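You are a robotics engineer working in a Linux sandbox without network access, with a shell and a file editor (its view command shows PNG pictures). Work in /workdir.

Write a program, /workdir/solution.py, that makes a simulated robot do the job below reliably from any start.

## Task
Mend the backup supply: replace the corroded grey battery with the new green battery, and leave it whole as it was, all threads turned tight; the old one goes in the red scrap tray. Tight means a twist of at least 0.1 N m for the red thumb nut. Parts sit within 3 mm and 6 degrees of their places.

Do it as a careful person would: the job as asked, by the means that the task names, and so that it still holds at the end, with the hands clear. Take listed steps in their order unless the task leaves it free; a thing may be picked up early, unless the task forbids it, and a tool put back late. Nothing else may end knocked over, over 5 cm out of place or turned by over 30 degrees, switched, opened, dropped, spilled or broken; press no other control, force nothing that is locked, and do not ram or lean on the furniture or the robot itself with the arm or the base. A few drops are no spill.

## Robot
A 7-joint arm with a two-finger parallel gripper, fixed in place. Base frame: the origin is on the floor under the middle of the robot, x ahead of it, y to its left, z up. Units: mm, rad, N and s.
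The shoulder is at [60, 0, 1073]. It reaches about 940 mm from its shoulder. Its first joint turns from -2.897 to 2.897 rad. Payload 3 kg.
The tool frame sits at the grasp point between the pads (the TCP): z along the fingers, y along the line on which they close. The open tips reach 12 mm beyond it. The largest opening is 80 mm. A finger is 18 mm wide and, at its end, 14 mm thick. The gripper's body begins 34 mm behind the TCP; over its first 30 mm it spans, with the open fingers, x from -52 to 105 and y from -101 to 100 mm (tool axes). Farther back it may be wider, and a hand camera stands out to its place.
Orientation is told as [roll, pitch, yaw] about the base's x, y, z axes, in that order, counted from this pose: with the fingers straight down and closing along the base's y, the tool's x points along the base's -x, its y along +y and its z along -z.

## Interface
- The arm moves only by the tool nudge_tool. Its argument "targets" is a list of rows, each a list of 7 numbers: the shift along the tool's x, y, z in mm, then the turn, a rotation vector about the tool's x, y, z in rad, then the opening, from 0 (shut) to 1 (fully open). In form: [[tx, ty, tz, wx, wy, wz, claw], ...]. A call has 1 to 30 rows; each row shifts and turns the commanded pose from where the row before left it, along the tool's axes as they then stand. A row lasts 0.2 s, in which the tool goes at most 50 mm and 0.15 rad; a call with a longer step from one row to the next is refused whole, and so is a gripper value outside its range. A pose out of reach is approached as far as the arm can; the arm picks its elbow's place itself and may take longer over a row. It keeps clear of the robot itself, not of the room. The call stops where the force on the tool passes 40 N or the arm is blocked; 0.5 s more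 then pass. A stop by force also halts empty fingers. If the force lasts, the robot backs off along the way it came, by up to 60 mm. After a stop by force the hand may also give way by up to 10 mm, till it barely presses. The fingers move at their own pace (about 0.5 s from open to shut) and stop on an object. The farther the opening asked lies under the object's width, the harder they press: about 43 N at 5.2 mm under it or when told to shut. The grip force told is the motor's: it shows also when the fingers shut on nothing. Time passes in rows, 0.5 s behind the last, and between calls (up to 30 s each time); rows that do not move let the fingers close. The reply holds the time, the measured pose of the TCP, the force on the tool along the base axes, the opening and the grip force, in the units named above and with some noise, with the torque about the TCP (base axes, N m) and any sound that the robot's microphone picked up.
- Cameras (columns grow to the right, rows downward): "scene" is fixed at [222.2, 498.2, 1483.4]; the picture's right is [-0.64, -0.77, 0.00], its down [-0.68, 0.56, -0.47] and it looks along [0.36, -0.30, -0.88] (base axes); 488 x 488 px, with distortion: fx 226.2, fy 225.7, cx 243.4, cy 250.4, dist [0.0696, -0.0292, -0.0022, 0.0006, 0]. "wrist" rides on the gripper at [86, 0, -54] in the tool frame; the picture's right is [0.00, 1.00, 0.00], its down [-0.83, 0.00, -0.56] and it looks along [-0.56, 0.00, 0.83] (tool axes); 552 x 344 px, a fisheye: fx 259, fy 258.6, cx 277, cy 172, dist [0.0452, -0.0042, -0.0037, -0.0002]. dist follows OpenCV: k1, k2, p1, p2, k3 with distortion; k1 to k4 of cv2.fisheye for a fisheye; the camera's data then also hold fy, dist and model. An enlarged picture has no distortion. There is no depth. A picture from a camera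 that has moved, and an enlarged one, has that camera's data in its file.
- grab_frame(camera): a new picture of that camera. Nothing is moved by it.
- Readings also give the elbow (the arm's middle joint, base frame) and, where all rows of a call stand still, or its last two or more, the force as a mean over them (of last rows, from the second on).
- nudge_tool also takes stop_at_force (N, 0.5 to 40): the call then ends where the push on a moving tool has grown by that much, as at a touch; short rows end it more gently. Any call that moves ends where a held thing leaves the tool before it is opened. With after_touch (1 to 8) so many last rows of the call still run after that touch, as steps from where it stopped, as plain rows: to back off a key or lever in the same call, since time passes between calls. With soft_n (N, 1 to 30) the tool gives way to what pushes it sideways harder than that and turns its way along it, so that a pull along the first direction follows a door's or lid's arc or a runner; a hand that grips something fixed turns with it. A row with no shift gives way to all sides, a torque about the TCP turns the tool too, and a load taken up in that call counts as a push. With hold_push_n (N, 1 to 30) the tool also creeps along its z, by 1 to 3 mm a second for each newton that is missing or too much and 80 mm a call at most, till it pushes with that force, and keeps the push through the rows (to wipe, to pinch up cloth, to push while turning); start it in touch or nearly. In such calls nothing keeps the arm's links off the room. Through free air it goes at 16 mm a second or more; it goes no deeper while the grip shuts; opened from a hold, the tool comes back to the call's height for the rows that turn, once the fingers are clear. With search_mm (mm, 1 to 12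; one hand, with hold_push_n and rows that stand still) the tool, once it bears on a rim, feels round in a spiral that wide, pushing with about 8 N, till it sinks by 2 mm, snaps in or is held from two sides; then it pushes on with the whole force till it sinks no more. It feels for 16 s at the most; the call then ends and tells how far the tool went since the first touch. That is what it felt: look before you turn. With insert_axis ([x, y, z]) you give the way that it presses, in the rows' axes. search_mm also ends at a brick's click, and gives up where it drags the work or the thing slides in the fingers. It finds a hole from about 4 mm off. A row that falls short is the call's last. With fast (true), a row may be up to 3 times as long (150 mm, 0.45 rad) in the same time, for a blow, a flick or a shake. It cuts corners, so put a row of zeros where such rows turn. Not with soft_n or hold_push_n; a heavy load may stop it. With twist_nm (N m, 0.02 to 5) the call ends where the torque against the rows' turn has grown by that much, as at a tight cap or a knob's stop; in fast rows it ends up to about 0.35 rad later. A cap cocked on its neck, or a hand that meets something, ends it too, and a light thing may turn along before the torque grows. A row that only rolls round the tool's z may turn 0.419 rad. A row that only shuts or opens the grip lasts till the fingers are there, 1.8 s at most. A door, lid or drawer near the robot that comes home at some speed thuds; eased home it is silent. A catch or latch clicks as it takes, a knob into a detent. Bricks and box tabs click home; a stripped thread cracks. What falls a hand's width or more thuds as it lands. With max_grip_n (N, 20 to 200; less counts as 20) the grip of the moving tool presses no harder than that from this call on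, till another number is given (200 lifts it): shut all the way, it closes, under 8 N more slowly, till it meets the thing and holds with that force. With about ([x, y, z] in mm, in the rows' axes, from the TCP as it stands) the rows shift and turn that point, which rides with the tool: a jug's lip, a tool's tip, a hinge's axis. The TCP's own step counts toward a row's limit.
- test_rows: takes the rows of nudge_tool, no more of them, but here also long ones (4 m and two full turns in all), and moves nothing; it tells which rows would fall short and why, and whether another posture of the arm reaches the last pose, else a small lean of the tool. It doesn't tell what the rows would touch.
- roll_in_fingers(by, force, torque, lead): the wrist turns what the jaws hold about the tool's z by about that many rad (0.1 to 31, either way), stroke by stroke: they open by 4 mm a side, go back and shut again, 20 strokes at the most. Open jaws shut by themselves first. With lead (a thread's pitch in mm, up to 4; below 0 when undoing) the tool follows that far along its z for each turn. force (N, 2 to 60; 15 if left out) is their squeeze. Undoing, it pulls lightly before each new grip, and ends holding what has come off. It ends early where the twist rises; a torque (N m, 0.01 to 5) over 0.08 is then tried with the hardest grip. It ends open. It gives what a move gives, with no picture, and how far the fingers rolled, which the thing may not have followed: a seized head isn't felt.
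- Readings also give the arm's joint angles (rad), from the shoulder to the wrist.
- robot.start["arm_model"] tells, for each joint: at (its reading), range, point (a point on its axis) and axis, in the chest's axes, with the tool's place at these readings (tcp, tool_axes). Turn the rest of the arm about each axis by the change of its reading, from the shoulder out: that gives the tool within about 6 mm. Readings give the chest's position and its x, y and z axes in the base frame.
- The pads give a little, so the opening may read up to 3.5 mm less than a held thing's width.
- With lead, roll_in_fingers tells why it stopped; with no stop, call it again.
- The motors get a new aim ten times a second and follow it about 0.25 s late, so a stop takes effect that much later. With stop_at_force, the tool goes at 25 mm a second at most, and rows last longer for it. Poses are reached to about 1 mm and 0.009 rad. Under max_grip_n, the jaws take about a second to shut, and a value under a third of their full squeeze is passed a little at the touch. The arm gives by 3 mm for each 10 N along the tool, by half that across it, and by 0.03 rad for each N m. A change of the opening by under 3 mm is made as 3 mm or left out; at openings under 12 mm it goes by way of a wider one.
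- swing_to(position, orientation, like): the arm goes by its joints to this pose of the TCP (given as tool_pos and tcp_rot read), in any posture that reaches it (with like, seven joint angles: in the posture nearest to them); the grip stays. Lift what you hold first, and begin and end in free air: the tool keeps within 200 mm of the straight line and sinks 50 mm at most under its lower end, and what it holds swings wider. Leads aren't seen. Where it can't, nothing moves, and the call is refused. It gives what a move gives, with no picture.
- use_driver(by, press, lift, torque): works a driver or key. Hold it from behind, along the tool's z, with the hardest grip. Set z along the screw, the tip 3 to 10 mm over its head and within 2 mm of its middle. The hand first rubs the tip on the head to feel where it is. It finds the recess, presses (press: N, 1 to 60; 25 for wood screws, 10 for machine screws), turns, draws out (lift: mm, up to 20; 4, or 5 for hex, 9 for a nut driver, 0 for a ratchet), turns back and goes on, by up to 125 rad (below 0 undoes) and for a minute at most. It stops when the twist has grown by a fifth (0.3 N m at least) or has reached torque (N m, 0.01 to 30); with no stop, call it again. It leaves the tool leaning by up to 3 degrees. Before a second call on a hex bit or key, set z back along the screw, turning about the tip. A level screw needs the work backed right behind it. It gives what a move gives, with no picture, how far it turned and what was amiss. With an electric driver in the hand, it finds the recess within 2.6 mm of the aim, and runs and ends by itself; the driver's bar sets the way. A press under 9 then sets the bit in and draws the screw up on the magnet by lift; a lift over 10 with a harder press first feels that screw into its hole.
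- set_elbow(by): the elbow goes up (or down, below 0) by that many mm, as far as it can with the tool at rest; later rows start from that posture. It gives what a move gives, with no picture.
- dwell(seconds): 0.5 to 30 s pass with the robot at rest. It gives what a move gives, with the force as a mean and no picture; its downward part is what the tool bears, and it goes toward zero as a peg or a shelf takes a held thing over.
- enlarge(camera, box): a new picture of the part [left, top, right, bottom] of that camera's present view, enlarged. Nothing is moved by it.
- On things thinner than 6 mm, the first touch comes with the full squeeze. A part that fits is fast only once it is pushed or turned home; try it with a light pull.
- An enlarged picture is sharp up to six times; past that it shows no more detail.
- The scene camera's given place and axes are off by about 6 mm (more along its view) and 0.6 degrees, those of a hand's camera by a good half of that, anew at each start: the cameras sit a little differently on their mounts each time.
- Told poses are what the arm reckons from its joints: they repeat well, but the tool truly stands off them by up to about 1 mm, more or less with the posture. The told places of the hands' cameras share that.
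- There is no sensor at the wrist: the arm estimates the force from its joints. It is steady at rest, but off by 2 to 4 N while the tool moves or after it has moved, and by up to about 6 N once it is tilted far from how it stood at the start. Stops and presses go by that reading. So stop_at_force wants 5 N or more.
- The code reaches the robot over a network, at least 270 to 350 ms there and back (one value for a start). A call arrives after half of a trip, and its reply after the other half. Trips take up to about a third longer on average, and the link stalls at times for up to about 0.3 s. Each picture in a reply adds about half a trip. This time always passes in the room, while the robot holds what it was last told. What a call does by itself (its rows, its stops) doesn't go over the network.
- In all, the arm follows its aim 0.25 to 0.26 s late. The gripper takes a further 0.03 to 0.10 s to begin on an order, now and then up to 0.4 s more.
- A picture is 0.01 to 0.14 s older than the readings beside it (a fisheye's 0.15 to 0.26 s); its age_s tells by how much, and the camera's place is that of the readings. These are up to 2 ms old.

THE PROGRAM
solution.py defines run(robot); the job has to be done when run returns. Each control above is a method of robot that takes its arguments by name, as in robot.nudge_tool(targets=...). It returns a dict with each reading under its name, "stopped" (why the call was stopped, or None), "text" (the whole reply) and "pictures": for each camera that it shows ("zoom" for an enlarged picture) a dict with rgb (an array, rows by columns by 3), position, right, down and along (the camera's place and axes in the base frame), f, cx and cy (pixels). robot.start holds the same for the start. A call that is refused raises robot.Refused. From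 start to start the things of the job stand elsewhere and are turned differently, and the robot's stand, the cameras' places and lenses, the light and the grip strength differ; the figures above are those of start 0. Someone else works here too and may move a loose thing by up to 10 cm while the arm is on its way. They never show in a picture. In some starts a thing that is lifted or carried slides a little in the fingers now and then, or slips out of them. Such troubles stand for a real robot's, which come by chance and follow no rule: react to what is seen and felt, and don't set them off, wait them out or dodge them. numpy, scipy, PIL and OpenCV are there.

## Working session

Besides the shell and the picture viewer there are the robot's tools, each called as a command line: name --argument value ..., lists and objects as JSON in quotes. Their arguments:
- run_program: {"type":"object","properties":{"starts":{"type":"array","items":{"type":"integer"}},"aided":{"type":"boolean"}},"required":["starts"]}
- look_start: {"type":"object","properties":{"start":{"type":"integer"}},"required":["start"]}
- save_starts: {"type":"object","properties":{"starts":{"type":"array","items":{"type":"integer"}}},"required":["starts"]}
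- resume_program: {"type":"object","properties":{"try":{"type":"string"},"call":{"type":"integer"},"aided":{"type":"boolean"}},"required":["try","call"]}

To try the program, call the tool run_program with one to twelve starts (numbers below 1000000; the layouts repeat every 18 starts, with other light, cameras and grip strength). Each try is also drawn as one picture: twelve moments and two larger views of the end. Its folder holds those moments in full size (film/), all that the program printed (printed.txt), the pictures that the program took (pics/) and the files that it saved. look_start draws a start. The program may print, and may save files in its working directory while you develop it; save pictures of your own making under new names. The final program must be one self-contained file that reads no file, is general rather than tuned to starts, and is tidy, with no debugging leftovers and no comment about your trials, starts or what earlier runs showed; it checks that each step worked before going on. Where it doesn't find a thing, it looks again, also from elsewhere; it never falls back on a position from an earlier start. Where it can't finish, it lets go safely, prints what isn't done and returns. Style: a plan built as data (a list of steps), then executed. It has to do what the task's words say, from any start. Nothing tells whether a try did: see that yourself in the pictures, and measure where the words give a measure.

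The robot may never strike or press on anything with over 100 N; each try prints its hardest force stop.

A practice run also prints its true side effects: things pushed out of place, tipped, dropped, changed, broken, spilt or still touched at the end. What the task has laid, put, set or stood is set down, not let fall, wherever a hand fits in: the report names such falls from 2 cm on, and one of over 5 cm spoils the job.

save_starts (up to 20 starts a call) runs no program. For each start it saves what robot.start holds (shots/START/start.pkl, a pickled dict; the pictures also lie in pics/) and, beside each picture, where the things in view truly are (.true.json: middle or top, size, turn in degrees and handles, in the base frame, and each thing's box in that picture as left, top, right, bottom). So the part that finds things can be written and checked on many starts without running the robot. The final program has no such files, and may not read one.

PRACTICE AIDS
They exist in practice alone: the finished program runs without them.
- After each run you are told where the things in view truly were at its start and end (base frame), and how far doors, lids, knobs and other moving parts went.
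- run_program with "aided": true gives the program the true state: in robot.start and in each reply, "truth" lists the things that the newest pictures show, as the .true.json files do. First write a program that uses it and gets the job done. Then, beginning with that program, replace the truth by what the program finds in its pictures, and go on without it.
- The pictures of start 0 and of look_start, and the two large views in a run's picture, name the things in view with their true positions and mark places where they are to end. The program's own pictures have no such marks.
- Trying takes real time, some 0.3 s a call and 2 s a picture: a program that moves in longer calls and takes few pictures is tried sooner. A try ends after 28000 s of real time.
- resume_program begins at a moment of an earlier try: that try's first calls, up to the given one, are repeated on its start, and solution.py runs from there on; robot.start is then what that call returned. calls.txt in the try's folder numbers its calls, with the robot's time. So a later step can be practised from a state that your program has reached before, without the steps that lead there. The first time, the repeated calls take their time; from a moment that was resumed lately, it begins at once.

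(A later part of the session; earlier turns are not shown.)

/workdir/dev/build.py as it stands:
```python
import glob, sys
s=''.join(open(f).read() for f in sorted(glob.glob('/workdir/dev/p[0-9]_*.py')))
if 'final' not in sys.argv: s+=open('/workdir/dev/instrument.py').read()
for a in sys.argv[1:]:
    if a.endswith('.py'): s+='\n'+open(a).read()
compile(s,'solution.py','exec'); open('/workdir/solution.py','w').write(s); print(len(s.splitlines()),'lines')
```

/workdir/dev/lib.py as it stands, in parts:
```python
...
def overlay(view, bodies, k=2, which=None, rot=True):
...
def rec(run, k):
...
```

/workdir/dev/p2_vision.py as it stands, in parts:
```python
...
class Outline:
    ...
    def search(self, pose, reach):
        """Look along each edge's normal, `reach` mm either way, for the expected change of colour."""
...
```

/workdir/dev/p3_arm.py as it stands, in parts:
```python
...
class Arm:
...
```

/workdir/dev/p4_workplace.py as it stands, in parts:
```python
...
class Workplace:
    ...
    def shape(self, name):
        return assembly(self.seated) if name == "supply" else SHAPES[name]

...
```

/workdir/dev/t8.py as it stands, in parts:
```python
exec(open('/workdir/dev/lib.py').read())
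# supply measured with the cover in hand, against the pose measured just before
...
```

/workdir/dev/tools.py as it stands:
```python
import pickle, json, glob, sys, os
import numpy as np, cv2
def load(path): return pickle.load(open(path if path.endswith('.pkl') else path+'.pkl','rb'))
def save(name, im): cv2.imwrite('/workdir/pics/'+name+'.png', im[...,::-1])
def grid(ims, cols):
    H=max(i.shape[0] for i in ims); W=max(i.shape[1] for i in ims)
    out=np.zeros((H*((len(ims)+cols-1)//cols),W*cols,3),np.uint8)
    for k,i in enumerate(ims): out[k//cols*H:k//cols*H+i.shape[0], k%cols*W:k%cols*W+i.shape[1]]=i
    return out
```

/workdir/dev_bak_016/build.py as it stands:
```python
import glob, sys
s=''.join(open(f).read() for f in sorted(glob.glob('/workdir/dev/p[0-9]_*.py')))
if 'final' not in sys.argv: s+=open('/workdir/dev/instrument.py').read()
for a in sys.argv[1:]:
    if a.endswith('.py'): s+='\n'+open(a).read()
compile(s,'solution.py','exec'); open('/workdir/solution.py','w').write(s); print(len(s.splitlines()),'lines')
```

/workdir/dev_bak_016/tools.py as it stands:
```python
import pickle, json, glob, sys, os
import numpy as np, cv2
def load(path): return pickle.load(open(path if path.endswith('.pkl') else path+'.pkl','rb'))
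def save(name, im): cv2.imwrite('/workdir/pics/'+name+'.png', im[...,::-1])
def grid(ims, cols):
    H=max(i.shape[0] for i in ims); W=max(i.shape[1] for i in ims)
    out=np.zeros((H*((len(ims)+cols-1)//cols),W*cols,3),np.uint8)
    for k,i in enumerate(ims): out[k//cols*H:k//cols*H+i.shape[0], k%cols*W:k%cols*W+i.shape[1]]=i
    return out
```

```bash
cd /workdir && cat > dev/ov.py <<'EOF'
exec(open('/workdir/dev/lib.py').read())
# usage: ov.py cols scale run.start:k,k ...
ims=[]
for a in sys.argv[3:]:
    run,ks=a.split(':'); r,s=run.split('.')
    for k in ks.split(','):
        v,b,d=rec('/workdir/runs/%03d_start%s'%(int(r),s),int(k)); B=list(b.values())
        im=overlay(v,B+v.hand,k=2,which=range(len(B)),rot=d['cam']=='wrist') if not os.environ.get('RAW') else cv2.resize(np.ascontiguousarray(v.raw.astype(np.uint8)[::-1,::-1] if d['cam']=='wrist' else v.raw.astype(np.uint8)),None,fx=2,fy=2)
        if d['cam']!='wrist': im=cv2.resize(im,(688,688),interpolation=cv2.INTER_AREA)
        sc=float(sys.argv[2])/2; im=cv2.resize(im,None,fx=sc,fy=sc,interpolation=cv2.INTER_AREA); cv2.putText(im,f'{run}:{k}',(5,im.shape[0]-8),0,0.6,(255,255,0),2); ims.append(im)
save('m',grid(ims,int(sys.argv[1])))
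EOF
python3 dev/ov.py 3 1 17.16:18,21 17.12:11,12 17.1:25 17.5:48,50,51,44; grep -n "out of reach" runs/017_start8/log.txt | cut -c1-700 | head -2; grep -n "#68 " runs/017_start16/log.txt | cut -c150-900; python3 - <<'EOF'
import pickle,glob
for r,k in (('017_start8',1),('017_start8',18)):
    d=pickle.load(open(f'/workdir/runs/{r}/v{k:03d}.pkl','rb')); print(d.keys())
EOF
```

```text
137:  #91 t359.4 nudge {'n': 15, 'sum': [172.1, -264.95, 50.36, -0.27, 0.0, 0.94], 'o': 0} -> [623.8, -390.9, 915.3] [0.006, 0.29, 0.382] F[1.3, -0.2, -6.4] M[0.05, 0.08, 0.02] w42.9 j7 -1.45  {'out of reach, approached as far as the arm can': 'row 12 (row 12: joint 1 at its end (1 is at the shoulder); short by 6.0 mm and 0.017 rad)'}
138:!!  Trouble('the pose is out of reach')
1, 1.686] F[0.3, 0.7, 1.7] M[0.01, 0.17, 0.06] w0.0 j7 -0.365 stopped in row 24: the held thing left the tool; the commanded pose is now the measured one {'stopped in row 24': 'the held thing left the tool; the commanded pose is now the measured one'}
dict_keys(['picture', 'cam', 'tool', 'width', 'before', 'truth', 'call', 'after'])
dict_keys(['picture', 'cam', 'tool', 'width', 'before', 'truth', 'call', 'after'])
```

View /workdir/pics/m.png

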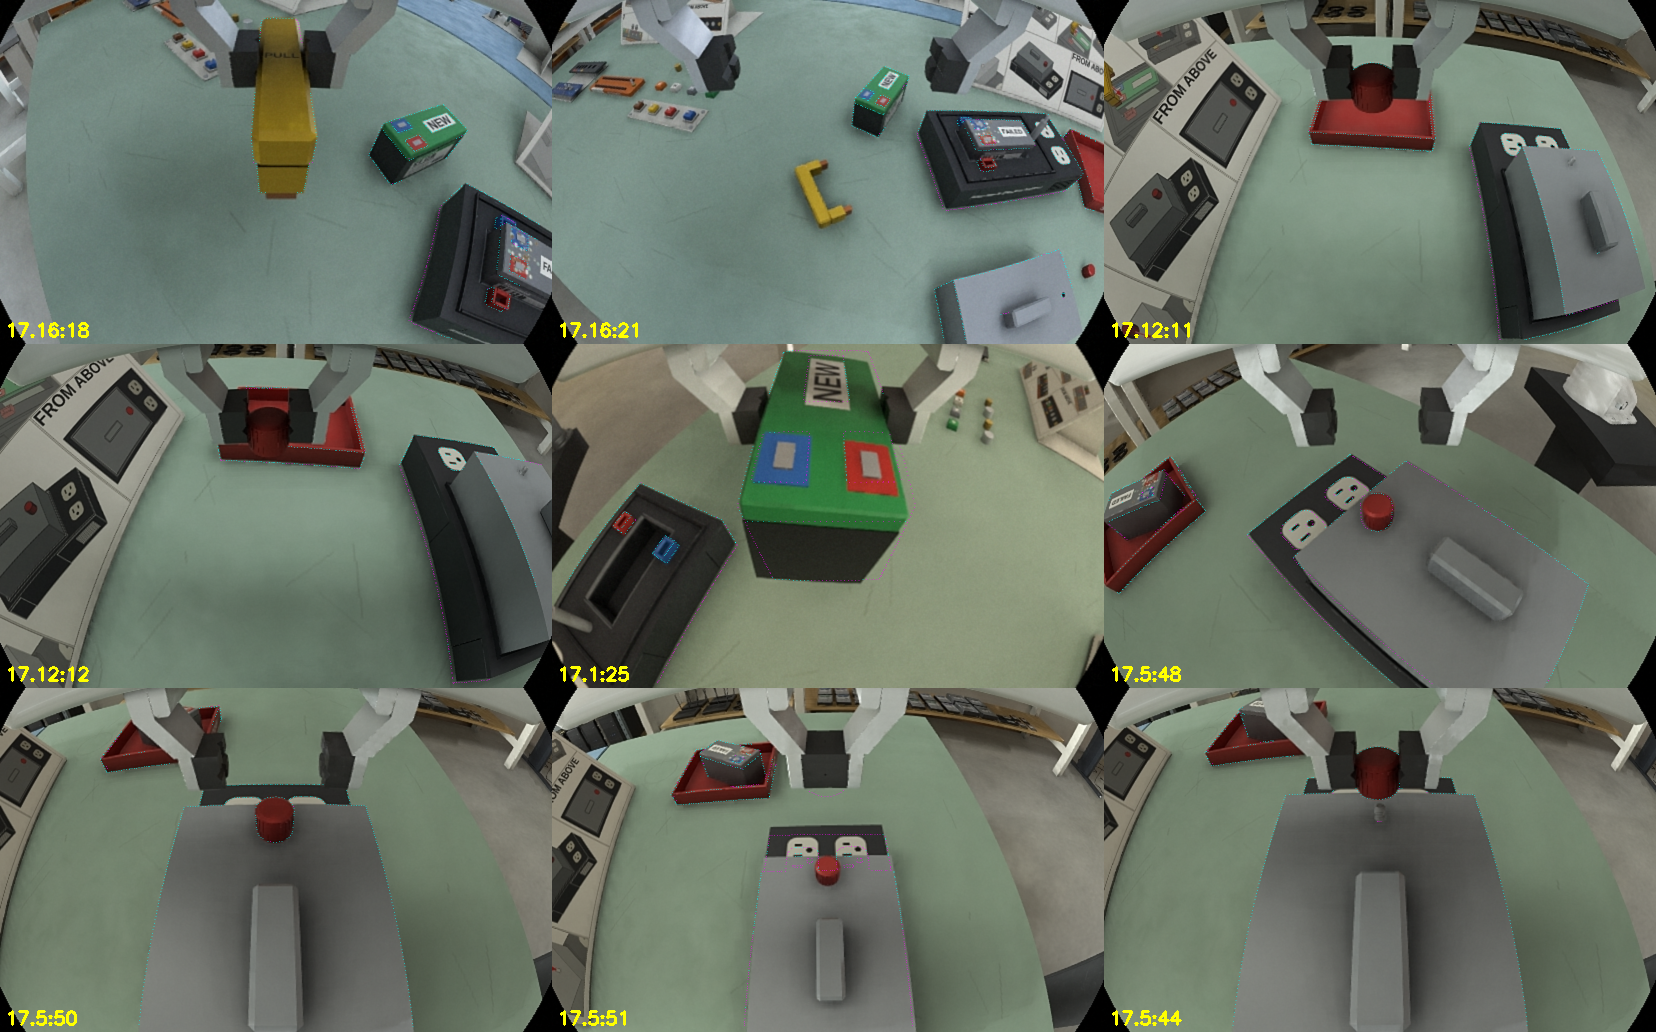

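```bash
cd /workdir && cat > /tmp/x.py <<'EOF'
def run(robot):
    arm=Arm.__new__(Arm); arm.robot=robot; arm.reading=robot.start; arm.opening=0
    def show(r): print({k:r.get(k) for k in ('tool_pos','tcp_rot','ft_force','moment','width','finger_force','stopped','heard')}, np.round(r['joint angles'],2))
    show(robot.start); print(robot.start['text'][:600])
    r=robot.nudge_tool(targets=[[0,0,0,0,0,-0.4,28/80]]*3); show(r)
    r=robot.nudge_tool(targets=[[0,0,0,0,0,0,0]]); show(r)
    for i in range(8):
        r=robot.nudge_tool(targets=[[0,0,0,0,0,0.02,0]]*5); show(r)
    r=robot.nudge_tool(targets=[[0,0,0,0,0,0,28/80]]); show(r)
    r=robot.roll_in_fingers(by=3,lead=1,force=60,torque=0.13); print(r['text'][:700])
EOF
python3 dev/build.py final /tmp/x.py
```

```text
1171 lines
```

resume_program --try "017_start5" --call 205

```text
start 5: the program ran to its end; ended at 845 s after 12 calls; force stops 0; side effects: none; picture: runs/018_start5/film.png
truly, at the start (base frame, mm): small backup supply middle [564.0, 380.0, 791.0], turned -46.0 degrees; new green battery middle [633.0, 548.0, 766.0], turned 176.0 degrees; battery cover middle [543.0, 401.0, 820.0], turned -46.0 degrees; red thumb nut middle [583.0, 360.0, 842.0], turned -46.0 degrees; red scrap tray top [891.0, 283.0, 744.0], turned 135.0 degrees
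truly, at the end (base frame, mm): small backup supply middle [563.0, 379.0, 791.0], turned -46.0 degrees; battery cover middle [543.0, 400.0, 820.0], turned -46.0 degrees; red thumb nut middle [582.0, 360.0, 842.0], turned 99.0 degrees; corroded grey battery middle [874.0, 279.0, 770.0], turned 15.0 degrees; red scrap tray middle [891.0, 283.0, 752.0], turned -45.0 degrees; leaflet middle [913.0, 621.0, 873.0], turned -33.0 degrees
e': 47.1, 'stopped': None, 'heard': None} [ 0.96  0.59 -0.37  1.88  0.31  0.72  1.09]
{'tool_pos': [582.2, 360.3, 850.7], 'tcp_rot': [0.0, 0.002, -0.789], 'ft_force': [1.3, 1.0, 1.3], 'moment': [-0.11, -0.05, -0.07], 'width': 17.0, 'finger_force': 47.3, 'stopped': None, 'heard': None} [ 0.97  0.6  -0.39  1.88  0.33  0.73  1.18]
{'tool_pos': [582.2, 360.2, 850.7], 'tcp_rot': [0.0, 0.0, -0.892], 'ft_force': [1.0, 3.1, 0.3], 'moment': [-0.39, 0.05, 0.04], 'width': 16.8, 'finger_force': 46.8, 'stopped': None, 'heard': None} [ 0.99  0.6  -0.41  1.88  0.34  0.73  1.28]
{'tool_pos': [582.3, 360.2, 850.8], 'tcp_rot': [0.0, 0.002, -0.986], 'ft_force': [0.2, 0.5, 0.3], 'moment': [0.1, -0.15, 0.12], 'width': 16.8, 'finger_force': 46.8, 'stopped': None, 'heard': None} [ 1.    0.6  -0.42  1.88  0.36  0.74  1.36]
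{'tool_pos': [582.2, 360.2, 850.8], 'tcp_rot': [0.0, 0.002, -1.086], 'ft_force': [0.8, -0.4, 1.7], 'moment': [0.03, -0.12, 0.13], 'width': 16.8, 'finger_force': 46.7, 'stopped': None, 'heard': None} [ 1.04  0.61 -0.46  1.88  0.39  0.74  1.44]
{'tool_pos': [582.1, 360.4, 850.7], 'tcp_rot': [0.0, 0.001, -1.182], 'ft_force': [-0.1, 0.8, 1.2], 'moment': [-0.16, -0.17, 0.39], 'width': 16.8, 'finger_force': 46.8, 'stopped': None, 'heard': None} [ 1.05  0.62 -0.48  1.88  0.4   0.74  1.53]
{'tool_pos': [582.2, 360.3, 850.7], 'tcp_rot': [0.0, 0.002, -1.281], 'ft_force': [2.9, 1.9, 0.9], 'moment': [-0.26, -0.17, 0.13], 'width': 16.8, 'finger_force': 47.0, 'stopped': None, 'heard': None} [ 1.07  0.62 -0.49  1.88  0.42  0.75  1.62]
{'tool_pos': [582.2, 360.4, 850.7], 'tcp_rot': [0.002, 0.002, -1.389], 'ft_force': [4.4, 2.7, 1.1], 'moment': [-0.01, 0.3, 0.14], 'width': 17.0, 'finger_force': 47.0, 'stopped': None, 'heard': None} [ 1.08  0.62 -0.51  1.88  0.44  0.75  1.72]
{'tool_pos': [582.2, 360.3, 850.7], 'tcp_rot': [0.002, 0.002, -1.389], 'ft_force': [2.4, 0.3, 0.7], 'moment': [0.04, 0.13, 0.05], 'width': 28.0, 'finger_force': 0.0, 'stopped': None, 'heard': None} [ 1.08  0.62 -0.51  1.88  0.44  0.75  1.72]
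t: 845.2
tool_pos: [582.6, 360.5, 851.3]
tcp_rot: [0.0, -0.005, 0.691]
ft_force: [-0.3, 1.4, 1.0]
mean force: [-0.31, 1.45, 0.98]
moment: [-0.08, -0.3, 0.02]
width: 28.0
finger_force: 0.0
joint angles: [0.696, 0.553, -0.098, 1.892, 0.08, 0.695, -0.14]
elbow: [246.0, 145.0, 1299.1]
chest position: [-0.0, 0.1, 1073.0]
chest axes: [[1.0, 0.0, 0.0], [0.0, 1.0, 0.0], [0.0, 0.0, 1.0]]
fingers rolled: 0.0
strokes: 2
stopped: the twist at the wrist rose to the torque asked for
```

```bash
cd /workdir && grep -h "roll_" runs/017_start{4,7,10,14}/log.txt | sed -e "s/'mean force': \[[^]]*\]//; s/, / /g; s/'//g" | cut -c1-250 | grep "by: 31"; cat > /tmp/x.py <<'EOF'
def run(robot):
    def yaw():
        t=robot.grab_frame(camera='wrist')['truth']; return [(x['yaw']) for x in t if x['name'] in('red thumb nut','small backup supply')]
    def show(r): print(r['tcp_rot'][2], 'Mz',r['moment'][2], [k for k in r if 'mean' in k], r['finger_force'], r['stopped'], r.get('heard'), [robot.dwell(seconds=0.5)['moment'][2] for _ in range(4)], yaw())
    print(yaw())
    r=robot.nudge_tool(targets=[[0,0,0,0,0,-0.4,28/80]]*3); show(r)
    r=robot.nudge_tool(targets=[[0,0,0,0,0,0,0]]); show(r)
    for i in range(8):
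        r=robot.nudge_tool(targets=[[0,0,0,0,0,0.02,0]]*6+[[0]*7]*3); show(r)
    r=robot.nudge_tool(targets=[[0,0,0,0,0,0,28/80]]); show(r)
EOF
python3 dev/build.py final /tmp/x.py
```

```text
  #180 t623.4 roll_ {by: 31 lead: 1.0 force: 20 torque: 0.16} -> [484.0 331.3 854.9] [-0.011 0.009 -1.672] F[1.1 -0.4 0.9] M[-0.13 0.13 -0.03] w27.8 j7 2.068  { fingers rolled: 20.071 strokes: 7}
  #181 t699.1 roll_ {by: 31 lead: 1.0 force: 20 torque: 0.16} -> [483.9 330.9 852.2] [0.0 0.012 -0.607] F[-0.7 -2.0 0.8] M[0.21 -0.24 0.14] w28.1 j7 1.129 the twist at the wrist rose to the torque asked for { fingers rolled: 18.012 strokes: 8}
  #178 t646.0 roll_ {by: 31 lead: 1.0 force: 20 torque: 0.16} -> [507.1 -174.7 854.2] [-0.002 -0.012 -2.157] F[0.8 0.7 0.2] M[0.12 0.23 0.11] w28.1 j7 1.689  { fingers rolled: 19.548 strokes: 7}
  #179 t724.5 roll_ {by: 31 lead: 1.0 force: 20 torque: 0.16} -> [507.0 -175.4 850.6] [-0.023 -0.003 -1.6] F[0.6 -0.2 -0.2] M[0.02 0.2 0.08] w28.1 j7 1.065  { fingers rolled: 19.216 strokes: 8}
  #180 t802.7 roll_ {by: 31 lead: 1.0 force: 20 torque: 0.16} -> [506.2 -174.6 851.4] [-0.007 0.014 -0.061] F[0.9 0.6 -0.8] M[-0.12 0.3 0.13] w28.1 j7 -0.396 the twist at the wrist rose to the torque asked for { fingers rolled: 15.184 strokes: 8}
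  #192 t639.3 roll_ {by: 31 lead: 1.0 force: 20 torque: 0.16} -> [648.0 312.7 849.7] [-0.005 -0.012 -1.702] F[-0.9 1.3 -0.3] M[0.06 0.19 -0.13] w28.1 j7 2.068  { fingers rolled: 19.897 strokes: 7}
  #193 t715.3 roll_ {by: 31 lead: 1.0 force: 20 torque: 0.16} -> [647.5 312.4 847.9] [-0.005 0.012 0.194] F[-1.0 1.9 0.7] M[0.05 0.08 0.08] w28.2 j7 0.349 the twist at the wrist rose to the torque asked for { fingers rolled: 17.575 strokes: 8}
  #178 t601.9 roll_ {by: 31 lead: 1.0 force: 20 torque: 0.16} -> [491.5 -124.3 853.2] [0.009 -0.009 -2.161] F[0.2 2.7 0.9] M[-0.49 -0.05 0.02] w28.0 j7 1.82  { fingers rolled: 19.722 strokes: 7}
  #179 t680.0 roll_ {by: 31 lead: 1.0 force: 20 torque: 0.16} -> [490.9 -123.3 852.3] [-0.012 -0.019 -1.403] F[-0.3 3.2 0.0] M[-0.31 -0.14 0.26] w28.0 j7 1.112  { fingers rolled: 18.972 strokes: 8}
  #180 t691.5 roll_ {by: 31 lead: 1.0 force: 20 torque: 0.16} -> [490.9 -123.1 852.2] [-0.005 -0.019 -1.475] F[1.4 2.2 1.0] M[-0.38 0.14 0.19] w28.0 j7 1.173 the twist at the wrist rose to the torque asked for { fingers rolled: 0.035 strokes: 2}
1171 lines
```

resume_program --try "017_start5" --call 205 --aided true

```text
start 5: the program ran to its end; ended at 898 s after 67 calls; force stops 0; side effects: none; picture: runs/019_start5/film.png
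truly, at the start (base frame, mm): small backup supply middle [564.0, 380.0, 791.0], turned -46.0 degrees; new green battery middle [633.0, 548.0, 766.0], turned 176.0 degrees; battery cover middle [543.0, 401.0, 820.0], turned -46.0 degrees; red thumb nut middle [583.0, 360.0, 842.0], turned -46.0 degrees; red scrap tray top [891.0, 283.0, 744.0], turned 135.0 degrees
truly, at the end (base frame, mm): small backup supply middle [563.0, 379.0, 791.0], turned -46.0 degrees; battery cover middle [542.0, 400.0, 820.0], turned -46.0 degrees; red thumb nut middle [582.0, 360.0, 842.0], turned 99.0 degrees; corroded grey battery middle [874.0, 279.0, 770.0], turned 15.0 degrees; red scrap tray top [891.0, 283.0, 744.0], turned 135.0 degrees; red scrap tray middle [891.0, 283.0, 752.0], turned -45.0 degrees; leaflet middle [913.0, 621.0, 873.0], turned -33.0 degrees
[-46.0, 113.0]
-0.588 Mz -0.07 [] 0.1 None None [-0.09, -0.09, -0.1, -0.09] [-46.0, 113.0]
-0.592 Mz 0.02 ['mean force'] 47.1 None None [0.12, 0.05, 0.06, 0.04] [-46.0, 112.0]
-0.707 Mz -0.03 ['mean force'] 47.4 None None [-0.12, -0.07, -0.15, -0.11] [-46.0, 109.0]
-0.833 Mz -0.12 ['mean force'] 47.0 None None [-0.13, -0.19, -0.2, -0.18] [-46.0, 109.0]
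-0.951 Mz 0.08 ['mean force'] 46.9 None None [-0.01, -0.02, -0.02, -0.04] [-46.0, 109.0]
-1.07 Mz 0.14 ['mean force'] 47.0 None None [0.05, 0.03, 0.05, 0.03] [-46.0, 106.0]
-1.182 Mz 0.37 ['mean force'] 46.8 None None [0.19, 0.22, 0.21, 0.28] [-46.0, 101.0]
-1.311 Mz 0.02 ['mean force'] 46.7 None None [0.0, -0.02, -0.02, -0.02] [-46.0, 99.0]
-1.429 Mz 0.07 ['mean force'] 47.2 None None [0.03, -0.03, -0.04, 0.0] [-46.0, 99.0]
-1.552 Mz 0.05 ['mean force'] 47.8 None None [-0.01, 0.02, -0.01, -0.02] [-46.0, 99.0]
-1.555 Mz 0.06 ['mean force'] 0.0 None None [0.06, 0.06, 0.06, 0.05] [-46.0, 99.0]
```

```bash
cd /workdir && cat > /tmp/x.py <<'EOF'
def run(robot):
    def yaw():
        t=robot.grab_frame(camera='wrist')['truth']; return [(x['yaw'],x['foot_top_z'][0]) for x in t if x['name'] in('red thumb nut',)]
    print(yaw())
    def go(by,f,**k):
        r=robot.roll_in_fingers(by=by,lead=1 if by>0 else -1,force=f,**k); print(by,f,k,'rolled',r['fingers rolled'],r['strokes'],(r['stopped'] or '')[:60],r.get('heard'),yaw())
    go(14,8)
    for f in (4,4,4,8,8,14,14,20,20,30,30,45,45,60,60,60): go(1.5,f)
    for f in (4,8,14,20,30,45): go(-0.5,f)
EOF
python3 dev/build.py final /tmp/x.py
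```

```text
1170 lines
```

resume_program --try "017_start5" --call 203 --aided true

```text
start 5: the program ran to its end; ended at 1090 s after 47 calls; force stops 0; side effects: none; picture: runs/020_start5/film.png
truly, at the start (base frame, mm): small backup supply middle [564.0, 380.0, 791.0], turned -46.0 degrees; new green battery middle [633.0, 548.0, 766.0], turned 176.0 degrees; battery cover middle [543.0, 401.0, 820.0], turned -46.0 degrees; red thumb nut middle [583.0, 360.0, 842.0], turned -46.0 degrees; red scrap tray top [891.0, 283.0, 744.0], turned 135.0 degrees
truly, at the end (base frame, mm): small backup supply middle [563.0, 378.0, 791.0], turned -46.0 degrees; battery cover middle [543.0, 399.0, 820.0], turned -47.0 degrees; red thumb nut middle [582.0, 358.0, 842.0], turned 97.0 degrees; corroded grey battery middle [874.0, 279.0, 770.0], turned 15.0 degrees; red scrap tray middle [891.0, 283.0, 752.0], turned -45.0 degrees; leaflet middle [913.0, 621.0, 873.0], turned -33.0 degrees
[(69.0, 837.0)]
14 8 {} rolled 13.998 6  None [(-15.0, 835.0)]
1.5 4 {} rolled 1.501 2  None [(-100.0, 835.0)]
1.5 4 {} rolled 1.501 2  None [(174.0, 835.0)]
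1.5 4 {} rolled 1.501 2  None [(112.0, 835.0)]
1.5 8 {} rolled 1.501 3  None [(112.0, 835.0)]
1.5 8 {} rolled 1.501 3  None [(110.0, 835.0)]
1.5 14 {} rolled 1.501 2  None [(108.0, 835.0)]
1.5 14 {} rolled 1.501 2  None [(108.0, 835.0)]
1.5 20 {} rolled 1.501 3  None [(108.0, 835.0)]
1.5 20 {} rolled 1.501 4  None [(99.0, 835.0)]
1.5 30 {} rolled 1.501 3  None [(98.0, 835.0)]
1.5 30 {} rolled 1.501 4  None [(97.0, 835.0)]
1.5 45 {} rolled 1.501 3  None [(96.0, 835.0)]
1.5 45 {} rolled 1.501 4  None [(95.0, 835.0)]
1.5 60 {} rolled 0.384 2 it turns too hard, or the strokes slip, at about 0.35 N m None [(95.0, 835.0)]
1.5 60 {} rolled 0.035 2 it turns too hard, or the strokes slip, at about 0.37 N m None [(94.0, 835.0)]
1.5 60 {} rolled 0.192 2 it turns too hard, or the strokes slip, at about 0.33 N m None [(94.0, 835.0)]
-0.5 4 {} rolled -0.506 1  None [(94.0, 835.0)]
-0.5 8 {} rolled -0.506 1  None [(94.0, 835.0)]
-0.5 14 {} rolled -0.506 1  None [(94.0, 835.0)]
-0.5 20 {} rolled -0.506 1  None [(94.0, 835.0)]
-0.5 30 {} rolled -0.506 1  None [(95.0, 835.0)]
-0.5 45 {} rolled -0.489 1  None [(97.0, 835.0)]
```

resume_program --try "017_start4" --call 180 --aided true

```text
start 4: the program ran to its end; ended at 1051 s after 47 calls; force stops 0; side effects: none; picture: runs/021_start4/film.png
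truly, at the start (base frame, mm): small backup supply middle [469.0, 354.0, 791.0], turned -54.0 degrees; new green battery middle [578.0, 532.0, 766.0], turned -64.0 degrees; battery cover middle [451.0, 378.0, 820.0], turned -54.0 degrees; red thumb nut middle [485.0, 332.0, 842.0], turned -54.0 degrees; red scrap tray top [750.0, 283.0, 744.0], turned 135.0 degrees; red scrap tray middle [750.0, 283.0, 752.0], turned -45.0 degrees
truly, at the end (base frame, mm): small backup supply middle [467.0, 351.0, 791.0], turned -56.0 degrees; battery cover middle [450.0, 376.0, 820.0], turned -56.0 degrees; red thumb nut middle [483.0, 329.0, 842.0], turned 60.0 degrees; corroded grey battery middle [749.0, 284.0, 770.0], turned 15.0 degrees; red scrap tray top [750.0, 283.0, 744.0], turned 135.0 degrees; red scrap tray middle [750.0, 283.0, 752.0], turned -45.0 degrees; leaflet middle [819.0, 546.0, 873.0], turned -42.0 degrees
[(39.0, 837.0)]
14 8 {} rolled 13.998 6  None [(-40.0, 836.0)]
1.5 4 {} rolled 1.501 2  None [(-125.0, 835.0)]
1.5 4 {} rolled 1.501 2  None [(150.0, 835.0)]
1.5 4 {} rolled 1.501 2  None [(64.0, 835.0)]
1.5 8 {} rolled 1.501 3  None [(41.0, 835.0)]
1.5 8 {} rolled 1.501 4  None [(39.0, 835.0)]
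1.5 14 {} rolled 1.501 2  None [(38.0, 835.0)]
1.5 14 {} rolled 1.501 3  None [(36.0, 835.0)]
1.5 20 {} rolled 1.501 3  None [(34.0, 835.0)]
1.5 20 {} rolled 0.314 3 it turns too hard, or the strokes slip, at about 0.33 N m None [(29.0, 835.0)]
1.5 30 {} rolled 0.785 3 it turns too hard, or the strokes slip, at about 0.38 N m None [(28.0, 835.0)]
1.5 30 {} rolled 1.501 4  None [(27.0, 835.0)]
1.5 45 {} rolled 0.035 2 it turns too hard, or the strokes slip, at about 0.25 N m None [(27.0, 835.0)]
1.5 45 {} rolled 0.279 2 it turns too hard, or the strokes slip, at about 0.37 N m None [(27.0, 835.0)]
1.5 60 {} rolled 0.035 2 it turns too hard, or the strokes slip, at about 0.39 N m None [(27.0, 835.0)]
1.5 60 {} rolled 0.209 2 it turns too hard, or the strokes slip, at about 0.38 N m None [(26.0, 835.0)]
1.5 60 {} rolled 0.035 2 it turns too hard, or the strokes slip, at about 0.26 N m None [(26.0, 835.0)]
-0.5 4 {} rolled -0.506 1  None [(26.0, 835.0)]
-0.5 8 {} rolled -0.506 2  None [(26.0, 835.0)]
-0.5 14 {} rolled -0.506 1  None [(26.0, 835.0)]
-0.5 20 {} rolled -0.506 2  None [(29.0, 835.0)]
-0.5 30 {} rolled -0.506 1  None [(30.0, 835.0)]
-0.5 45 {} rolled -0.506 2  None [(60.0, 835.0)]
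```

```bash
cd /workdir && cat > /tmp/x.py <<'EOF'
def run(robot):
    def yaw():
        t=robot.grab_frame(camera='wrist')['truth']; return [(x['yaw']) for x in t if x['name'] in('red thumb nut','small backup supply')]
    def go(by,f,**k):
        r=robot.roll_in_fingers(by=by,lead=1 if by>0 else -1,force=f,**k); print(by,f,k,'rolled',r['fingers rolled'],r['strokes'],(r['stopped'] or '')[:70],r.get('heard'),yaw())
    go(14,20)
    for tq in (0.25,0.2,0.3):
        go(9,60,torque=tq); go(2,60,torque=tq); go(2,60,torque=tq); go(-2,60)
EOF
python3 dev/build.py final /tmp/x.py
```

```text
1169 lines
```

resume_program --try "017_start5" --call 203 --aided true

```text
start 5: the program ran to its end; ended at 903 s after 26 calls; force stops 0; side effects: none; picture: runs/022_start5/film.png
truly, at the start (base frame, mm): small backup supply middle [564.0, 380.0, 791.0], turned -46.0 degrees; new green battery middle [633.0, 548.0, 766.0], turned 176.0 degrees; battery cover middle [543.0, 401.0, 820.0], turned -46.0 degrees; red thumb nut middle [583.0, 360.0, 842.0], turned -46.0 degrees; red scrap tray top [891.0, 283.0, 744.0], turned 135.0 degrees
truly, at the end (base frame, mm): small backup supply middle [564.0, 379.0, 791.0], turned -46.0 degrees; battery cover middle [543.0, 400.0, 820.0], turned -46.0 degrees; red thumb nut middle [582.0, 360.0, 843.0], turned -157.0 degrees; corroded grey battery middle [874.0, 279.0, 770.0], turned 15.0 degrees; red scrap tray middle [891.0, 283.0, 752.0], turned -45.0 degrees; leaflet middle [913.0, 621.0, 873.0], turned -33.0 degrees
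14 20 {} rolled 13.998 6  None [-46.0, -13.0]
9 60 {'torque': 0.25} rolled 4.049 4 the twist at the wrist rose to the torque asked for None [-46.0, 100.0]
2 60 {'torque': 0.25} rolled 0.035 2 the twist at the wrist rose to the torque asked for None [-46.0, 97.0]
2 60 {'torque': 0.25} rolled 0.017 2 the twist at the wrist rose to the torque asked for None [-46.0, 97.0]
-2 60 {} rolled -2.007 3  None [-46.0, -158.0]
9 60 {'torque': 0.2} rolled 1.518 3 the twist at the wrist rose to the torque asked for None [-46.0, 106.0]
2 60 {'torque': 0.2} rolled 0.035 2 the twist at the wrist rose to the torque asked for None [-46.0, 103.0]
2 60 {'torque': 0.2} rolled 0.035 2 the twist at the wrist rose to the torque asked for None [-46.0, 100.0]
-2 60 {} rolled -2.007 3  None [-46.0, -150.0]
9 60 {'torque': 0.3} rolled 1.972 3 the twist at the wrist rose to the torque asked for None [-46.0, 97.0]
2 60 {'torque': 0.3} rolled 2.007 2  None [-46.0, 96.0]
2 60 {'torque': 0.3} rolled 0.017 2 the twist at the wrist rose to the torque asked for None [-46.0, 96.0]
-2 60 {} rolled -2.007 3  None [-46.0, -157.0]
```

resume_program --try "017_start4" --call 180 --aided true

```text
start 4: the program ran to its end; ended at 881 s after 26 calls; force stops 0; side effects: none; picture: runs/023_start4/film.png
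truly, at the start (base frame, mm): small backup supply middle [469.0, 354.0, 791.0], turned -54.0 degrees; new green battery middle [578.0, 532.0, 766.0], turned -64.0 degrees; battery cover middle [451.0, 378.0, 820.0], turned -54.0 degrees; red thumb nut middle [485.0, 332.0, 842.0], turned -54.0 degrees; red scrap tray top [750.0, 283.0, 744.0], turned 135.0 degrees; red scrap tray middle [750.0, 283.0, 752.0], turned -45.0 degrees
truly, at the end (base frame, mm): small backup supply middle [468.0, 353.0, 791.0], turned -55.0 degrees; battery cover middle [451.0, 377.0, 820.0], turned -55.0 degrees; red thumb nut middle [483.0, 331.0, 843.0], turned 70.0 degrees; corroded grey battery middle [749.0, 284.0, 770.0], turned 15.0 degrees; red scrap tray top [750.0, 283.0, 744.0], turned 135.0 degrees; red scrap tray middle [750.0, 283.0, 752.0], turned -45.0 degrees; leaflet middle [819.0, 546.0, 873.0], turned -42.0 degrees
14 20 {} rolled 13.998 6  None [-55.0, -43.0]
9 60 {'torque': 0.25} rolled 4.957 5 the twist at the wrist rose to the torque asked for None [-55.0, 31.0]
2 60 {'torque': 0.25} rolled 0.017 2 the twist at the wrist rose to the torque asked for None [-55.0, 30.0]
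2 60 {'torque': 0.25} rolled 0.035 2 the twist at the wrist rose to the torque asked for None [-55.0, 28.0]
-2 60 {} rolled -2.007 3  None [-55.0, 139.0]
9 60 {'torque': 0.2} rolled 1.518 3 the twist at the wrist rose to the torque asked for None [-55.0, 38.0]
2 60 {'torque': 0.2} rolled 0.017 2 the twist at the wrist rose to the torque asked for None [-55.0, 35.0]
2 60 {'torque': 0.2} rolled 0.017 2 the twist at the wrist rose to the torque asked for None [-55.0, 32.0]
-2 60 {} rolled -2.007 3  None [-55.0, 144.0]
9 60 {'torque': 0.3} rolled 1.972 3 the twist at the wrist rose to the torque asked for None [-55.0, 29.0]
2 60 {'torque': 0.3} rolled 2.007 3  None [-55.0, 24.0]
2 60 {'torque': 0.3} rolled 0.035 2 the twist at the wrist rose to the torque asked for None [-55.0, 24.0]
-2 60 {} rolled -2.007 3  None [-55.0, 70.0]
```

```bash
cd /workdir
cat > /tmp/x.py <<'EOF'
def run(robot):
    def show(r): print(r['t'], r['tool_pos'], r['tcp_rot'], np.round(r['joint angles'],2), r['elbow'], r.get('stopped'))
    show(robot.start)
    import pickle; pickle.dump(robot.start.get('arm_model'),open('m.pkl','wb'))
    r=robot.set_elbow(by=100); show(r); print(r['text'][-300:])
    q=np.array(r['joint angles']); like=[np.arctan2(r['tool_pos'][1],r['tool_pos'][0]-60),abs(q[1]),0,q[3],0,q[5],q[6]]
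    r=robot.swing_to(position=r['tool_pos'],orientation=r['tcp_rot'],like=like); show(r); print(r['text'][-300:])
    print(robot.test_rows(targets=[[0,0,-100,0,0,0,0],[0,0,0,0,1.2,0,0],[0,0,0,0,-2.4,0,0]])['text'])
EOF
python3 dev/build.py final /tmp/x.py; python3 -c "
import pickle,numpy as np
s=pickle.load(open('shots/8/start.pkl','rb')); np.set_printoptions(precision=3,suppress=True)
for k,v in s['arm_model'].items(): print(k,np.array(v).tolist())"
```

```text
1169 lines
at [0.51906, -0.12305, 0.00175, 2.326, 0.0, 0.93864, 0.52028]
range [[-2.86234, 2.86234], [-1.72788, 1.72788], [-2.86234, 2.86234], [0.10472, 3.03687], [-2.86234, 2.86234], [-0.57596, 3.12414], [-3.64774, 2.07694]]
point [[60.0, 0.0, 0.0], [60.0, 0.0, 0.0], [26.3, -19.2, 313.6], [97.4, 21.5, 323.7], [408.4, 199.9, 163.4], [408.4, 199.9, 163.4], [484.7, 243.6, 56.4]]
axis [[0.0, 0.0, 1.0], [-0.496, 0.8683, 0.0], [-0.1065, -0.0609, 0.9924], [-0.4975, 0.8674, -0.0002], [0.6998, 0.4013, -0.5909], [-0.4975, 0.8675, -0.0002], [0.0, -0.0002, -1.0]]
slides [False, False, False, False, False, False, False]
tcp [484.7, 243.6, -43.6]
tool_axes [[-1.0, -0.0004, 0.0], [-0.0004, 1.0, -0.0002], [0.0, -0.0002, -1.0]]
```

resume_program --try "017_start8" --call 90

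```text
start 8: the program crashed; ended at 358 s after 2 calls; force stops 0; side effects: wups old is still touched; picture: runs/024_start8/film.png
truly, at the start (base frame, mm): small backup supply middle [554.0, -141.0, 791.0], turned -109.0 degrees; new green battery middle [558.0, 97.0, 766.0], turned 149.0 degrees; battery cover middle [563.0, -113.0, 820.0], turned -109.0 degrees; red thumb nut middle [545.0, -167.0, 842.0], turned -109.0 degrees; red scrap tray top [630.0, -430.0, 744.0], turned 90.0 degrees; blue key switch middle [530.0, 295.0, 752.0], turned -90.0 degrees; red key switch middle [530.0, 340.0, 752.0], turned -90.0 degrees; green play keycap middle [595.0, 295.0, 745.0], turned -90.0 degrees; yellow key switch middle [530.0, 385.0, 752.0], turned -90.0 degrees; grey skip keycap middle [595.0, 340.0, 745.0], turned -90.0 degrees; plain silver knob middle [655.0, 295.0, 748.0], turned -90.0 degrees; white back keycap middle [595.0, 385.0, 745.0], turned -90.0 degrees; brown key switch middle [530.0, 430.0, 752.0], turned -90.0 degrees; gold thumb nut middle [655.0, 340.0, 747.0], turned -90.0 degrees; orange pause keycap middle [595.0, 430.0, 745.0], turned -90.0 degrees; plain silver knob middle [655.0, 385.0, 748.0], turned -90.0 degrees
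truly, at the end (base frame, mm): small backup supply middle [553.0, -141.0, 791.0], turned -109.0 degrees; new green battery middle [558.0, 97.0, 766.0], turned 149.0 degrees; battery cover middle [380.0, -420.0, 772.0], turned -169.0 degrees; yellow battery link middle [420.0, -1.0, 760.0], turned -19.0 degrees; red thumb nut middle [319.0, -240.0, 747.0], turned 16.0 degrees; corroded grey battery middle [566.0, -103.0, 896.0], turned -109.0 degrees; red scrap tray top [630.0, -430.0, 744.0], turned 90.0 degrees; leaflet middle [853.0, -112.0, 873.0], turned -96.0 degrees; red scrap tray middle [630.0, -430.0, 752.0], turned -90.0 degrees; green play keycap middle [595.0, 295.0, 745.0], turned -90.0 degrees; plain silver knob middle [655.0, 295.0, 748.0], turned -90.0 degrees
356.1 [566.0, -103.6, 916.5] [0.002, 0.304, 1.241] [-1.88 -1.01  1.7   2.23  0.86  1.02 -1.94] [221.9, 234.2, 1233.1] None
357.8 [565.9, -104.1, 916.4] [0.001, 0.305, 1.241] [-2.02 -0.55  1.88  2.28  0.32  0.78 -1.58] [211.0, 132.9, 1330.0] None
41]
ft_force: [1.5, -0.6, -5.8]
moment: [0.06, 0.19, 0.06]
width: 42.9
finger_force: 33.7
joint angles: [-2.019, -0.545, 1.883, 2.283, 0.316, 0.775, -1.585]
elbow: [211.0, 132.9, 1330.0]
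chest position: [0.3, -0.0, 1073.0]
chest axes: [[1.0, 0.0, -0.0001], [0.0, 1.0, 0.0001], [0.0001, -0.0001, 1.0]]
Traceback (most recent call last):
  File "solution.py", line 1168, in run
    r=robot.swing_to(position=r['tool_pos'],orientation=r['tcp_rot'],like=like); show(r); print(r['text'][-300:])
Refused: it found no way there; nothing moved
```

```bash
cd /workdir && python3 - <<'EOF'
import re,glob,collections,numpy as np,pickle
T=collections.defaultdict(list);F=collections.defaultdict(list)
for f in glob.glob('runs/017*/log.txt'):
    for l in open(f):
        m=re.search(r'match (.*) reach (\S+) q (\S+) sup (\S+) .* err (\S+) (\S+) (\S+) yaw (\S+)',l)
        if not m: continue
        n,r,q,s,ex,ey,ez,yaw=m.group(1),*map(float,m.groups()[1:])
        if n=='tray': yaw=(yaw+90)%180-90
        if n=='nut': yaw=0
        ok=np.hypot(ex,ey)<(8 if n=='supply' else 3) and abs(yaw)<3
        (T if ok else F)[n].append((s,q/max(s,1e-3)))
for n in T:
    a=np.array(T[n]); print(n,len(a),'support',np.percentile(a[:,0],[0,3,10,50]).round(2),'like',np.percentile(a[:,1],[0,3,10,50]).round(2),'| false top',sorted([(round(s,2),round(l,2)) for s,l in F[n]],key=lambda e:-e[0]*e[1])[:6])
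H=collections.defaultdict(list)
for f in glob.glob('runs/017*/log.txt'):
    for l in open(f):
        m=re.search(r'held (.*) sup (\S+) tool in part \[(.*)\] ',l)
        if m: H[m.group(1)].append(f.split('start')[1].split('/')[0]+':'+m.group(3).replace('-0.0','0').replace('0.0 ','0 '))
for n in ('nut','link'): print(n,'; '.join(H[n]))
print(pickle.load(open('runs/024_start8/m.pkl','rb')) is not None)
EOF
```

```text
supply 174 support [0.32 0.8  0.83 0.97] like [0.59 0.66 0.68 0.74] | false top [(0.43, 0.49), (0.41, 0.49), (0.4, 0.5), (0.36, 0.53), (0.36, 0.53), (0.4, 0.47)]
new battery 27 support [0.82 0.85 0.86 0.95] like [0.69 0.7  0.71 0.75] | false top [(0.58, 0.57), (0.54, 0.54), (0.55, 0.51), (0.56, 0.5), (0.55, 0.49), (0.54, 0.48)]
tray 18 support [0.72 0.74 0.77 0.89] like [0.77 0.78 0.79 0.81] | false top [(0.84, 0.74), (0.46, 0.74), (0.4, 0.82), (0.43, 0.67), (0.41, 0.68), (0.4, 0.68)]
nut 18 support [1. 1. 1. 1.] like [0.61 0.62 0.63 0.65] | false top []
cover 19 support [0.77 0.77 0.79 0.85] like [0.7  0.7  0.72 0.76] | false top [(0.74, 0.69), (0.15, 0.47), (0.16, 0.44)]
link 17 support [0.91 0.91 0.91 0.94] like [0.68 0.71 0.76 0.84] | false top []
nut 10:0.9 -0.5 19.0|0 -0.2 0; 10:-0.3 0 14.3|0 -0.1 0.0; 10:-0.5 0.1 14.2|0 -0.1 0.0; 7:1.2 -0.2 15.7|0 0.4 0.0; 7:0.2 -0.2 15.4|0 0 0.0; 7:0 -0.2 15.3|0 0 0.0; 16:0.6 -0.3 16.2|0 0.5 0.0; 4:-0.3 0.3 15.6|0 0.7 30.0; 4:0.1 0.3 15.3|0 -0.2 30.0; 4:-0.2 0.2 15.1|0 -0.2 30.0; 12:1.3 0.2 17.6|0 -0.2 0.0; 12:1.3 0.2 17.6|0 -0.2 0.0; 12:0.9 0.3 17.2|0 -0.1 0; 1:0.1 0.4 17.5|0 0.1 30.0; 8:0.2 -0.3 16.9|0 0.3 30.0; 5:0.5 0.1 15.7|0 0 0.0; 5:1.1 -0.4 16.1|0 0 0; 5:1.0 -0.4 16.0|0 0 0; 5:0.8 -0.3 15.9|0 0 0; 5:0.9 -0.2 16.0|0 0 0; 5:1.0 -0.1 16.0|0 0 0; 14:0.8 0.5 15.4|0 0.2 60.0; 14:-0.6 -0.2 15.1|0 0.2 60.0; 14:-0.5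 -0.1 15.1|0 0.2 60.0
link 10:-0.4 -1.4 38.7|0 -1.3 89.7; 10:-0.2 -1.4 39.8|0 -0.9 89.8; 10:-0.3 -1.4 39.7|0 -0.9 89.8; 7:0.4 -0.7 38.9|0 -0.2 90.0; 7:1.0 -0.9 39.5|0.1 -0.7 90.3; 7:0.8 -1.0 39.5|0.1 -0.7 90.3; 16:-0.3 -0.7 41.8|0.1 -0.5 89.8; 4:0.7 -1.7 39.0|0 -1.0 90.3; 4:0.6 0.3 39.1|0 -0.1 90.1; 4:0.4 0.2 38.9|0 -0.1 90.1; 1:0 -1.6 39.2|0 -0.5 90.0; 8:-0.4 0.4 38.6|0 -0.3 90.0; 5:0.3 -1.7 39.6|-0.1 -0.5 90.1; 5:0.8 -0.1 39.0|0 0 90.1; 5:0.7 0 38.3|0 -0.2 90.0; 14:-0.1 -2.2 39.3|0 -0.9 90.1; 14:-0.5 -0.2 38.3|0 0 90.0; 14:-0.5 0 38.4|0 -0.9 90.0
True
```

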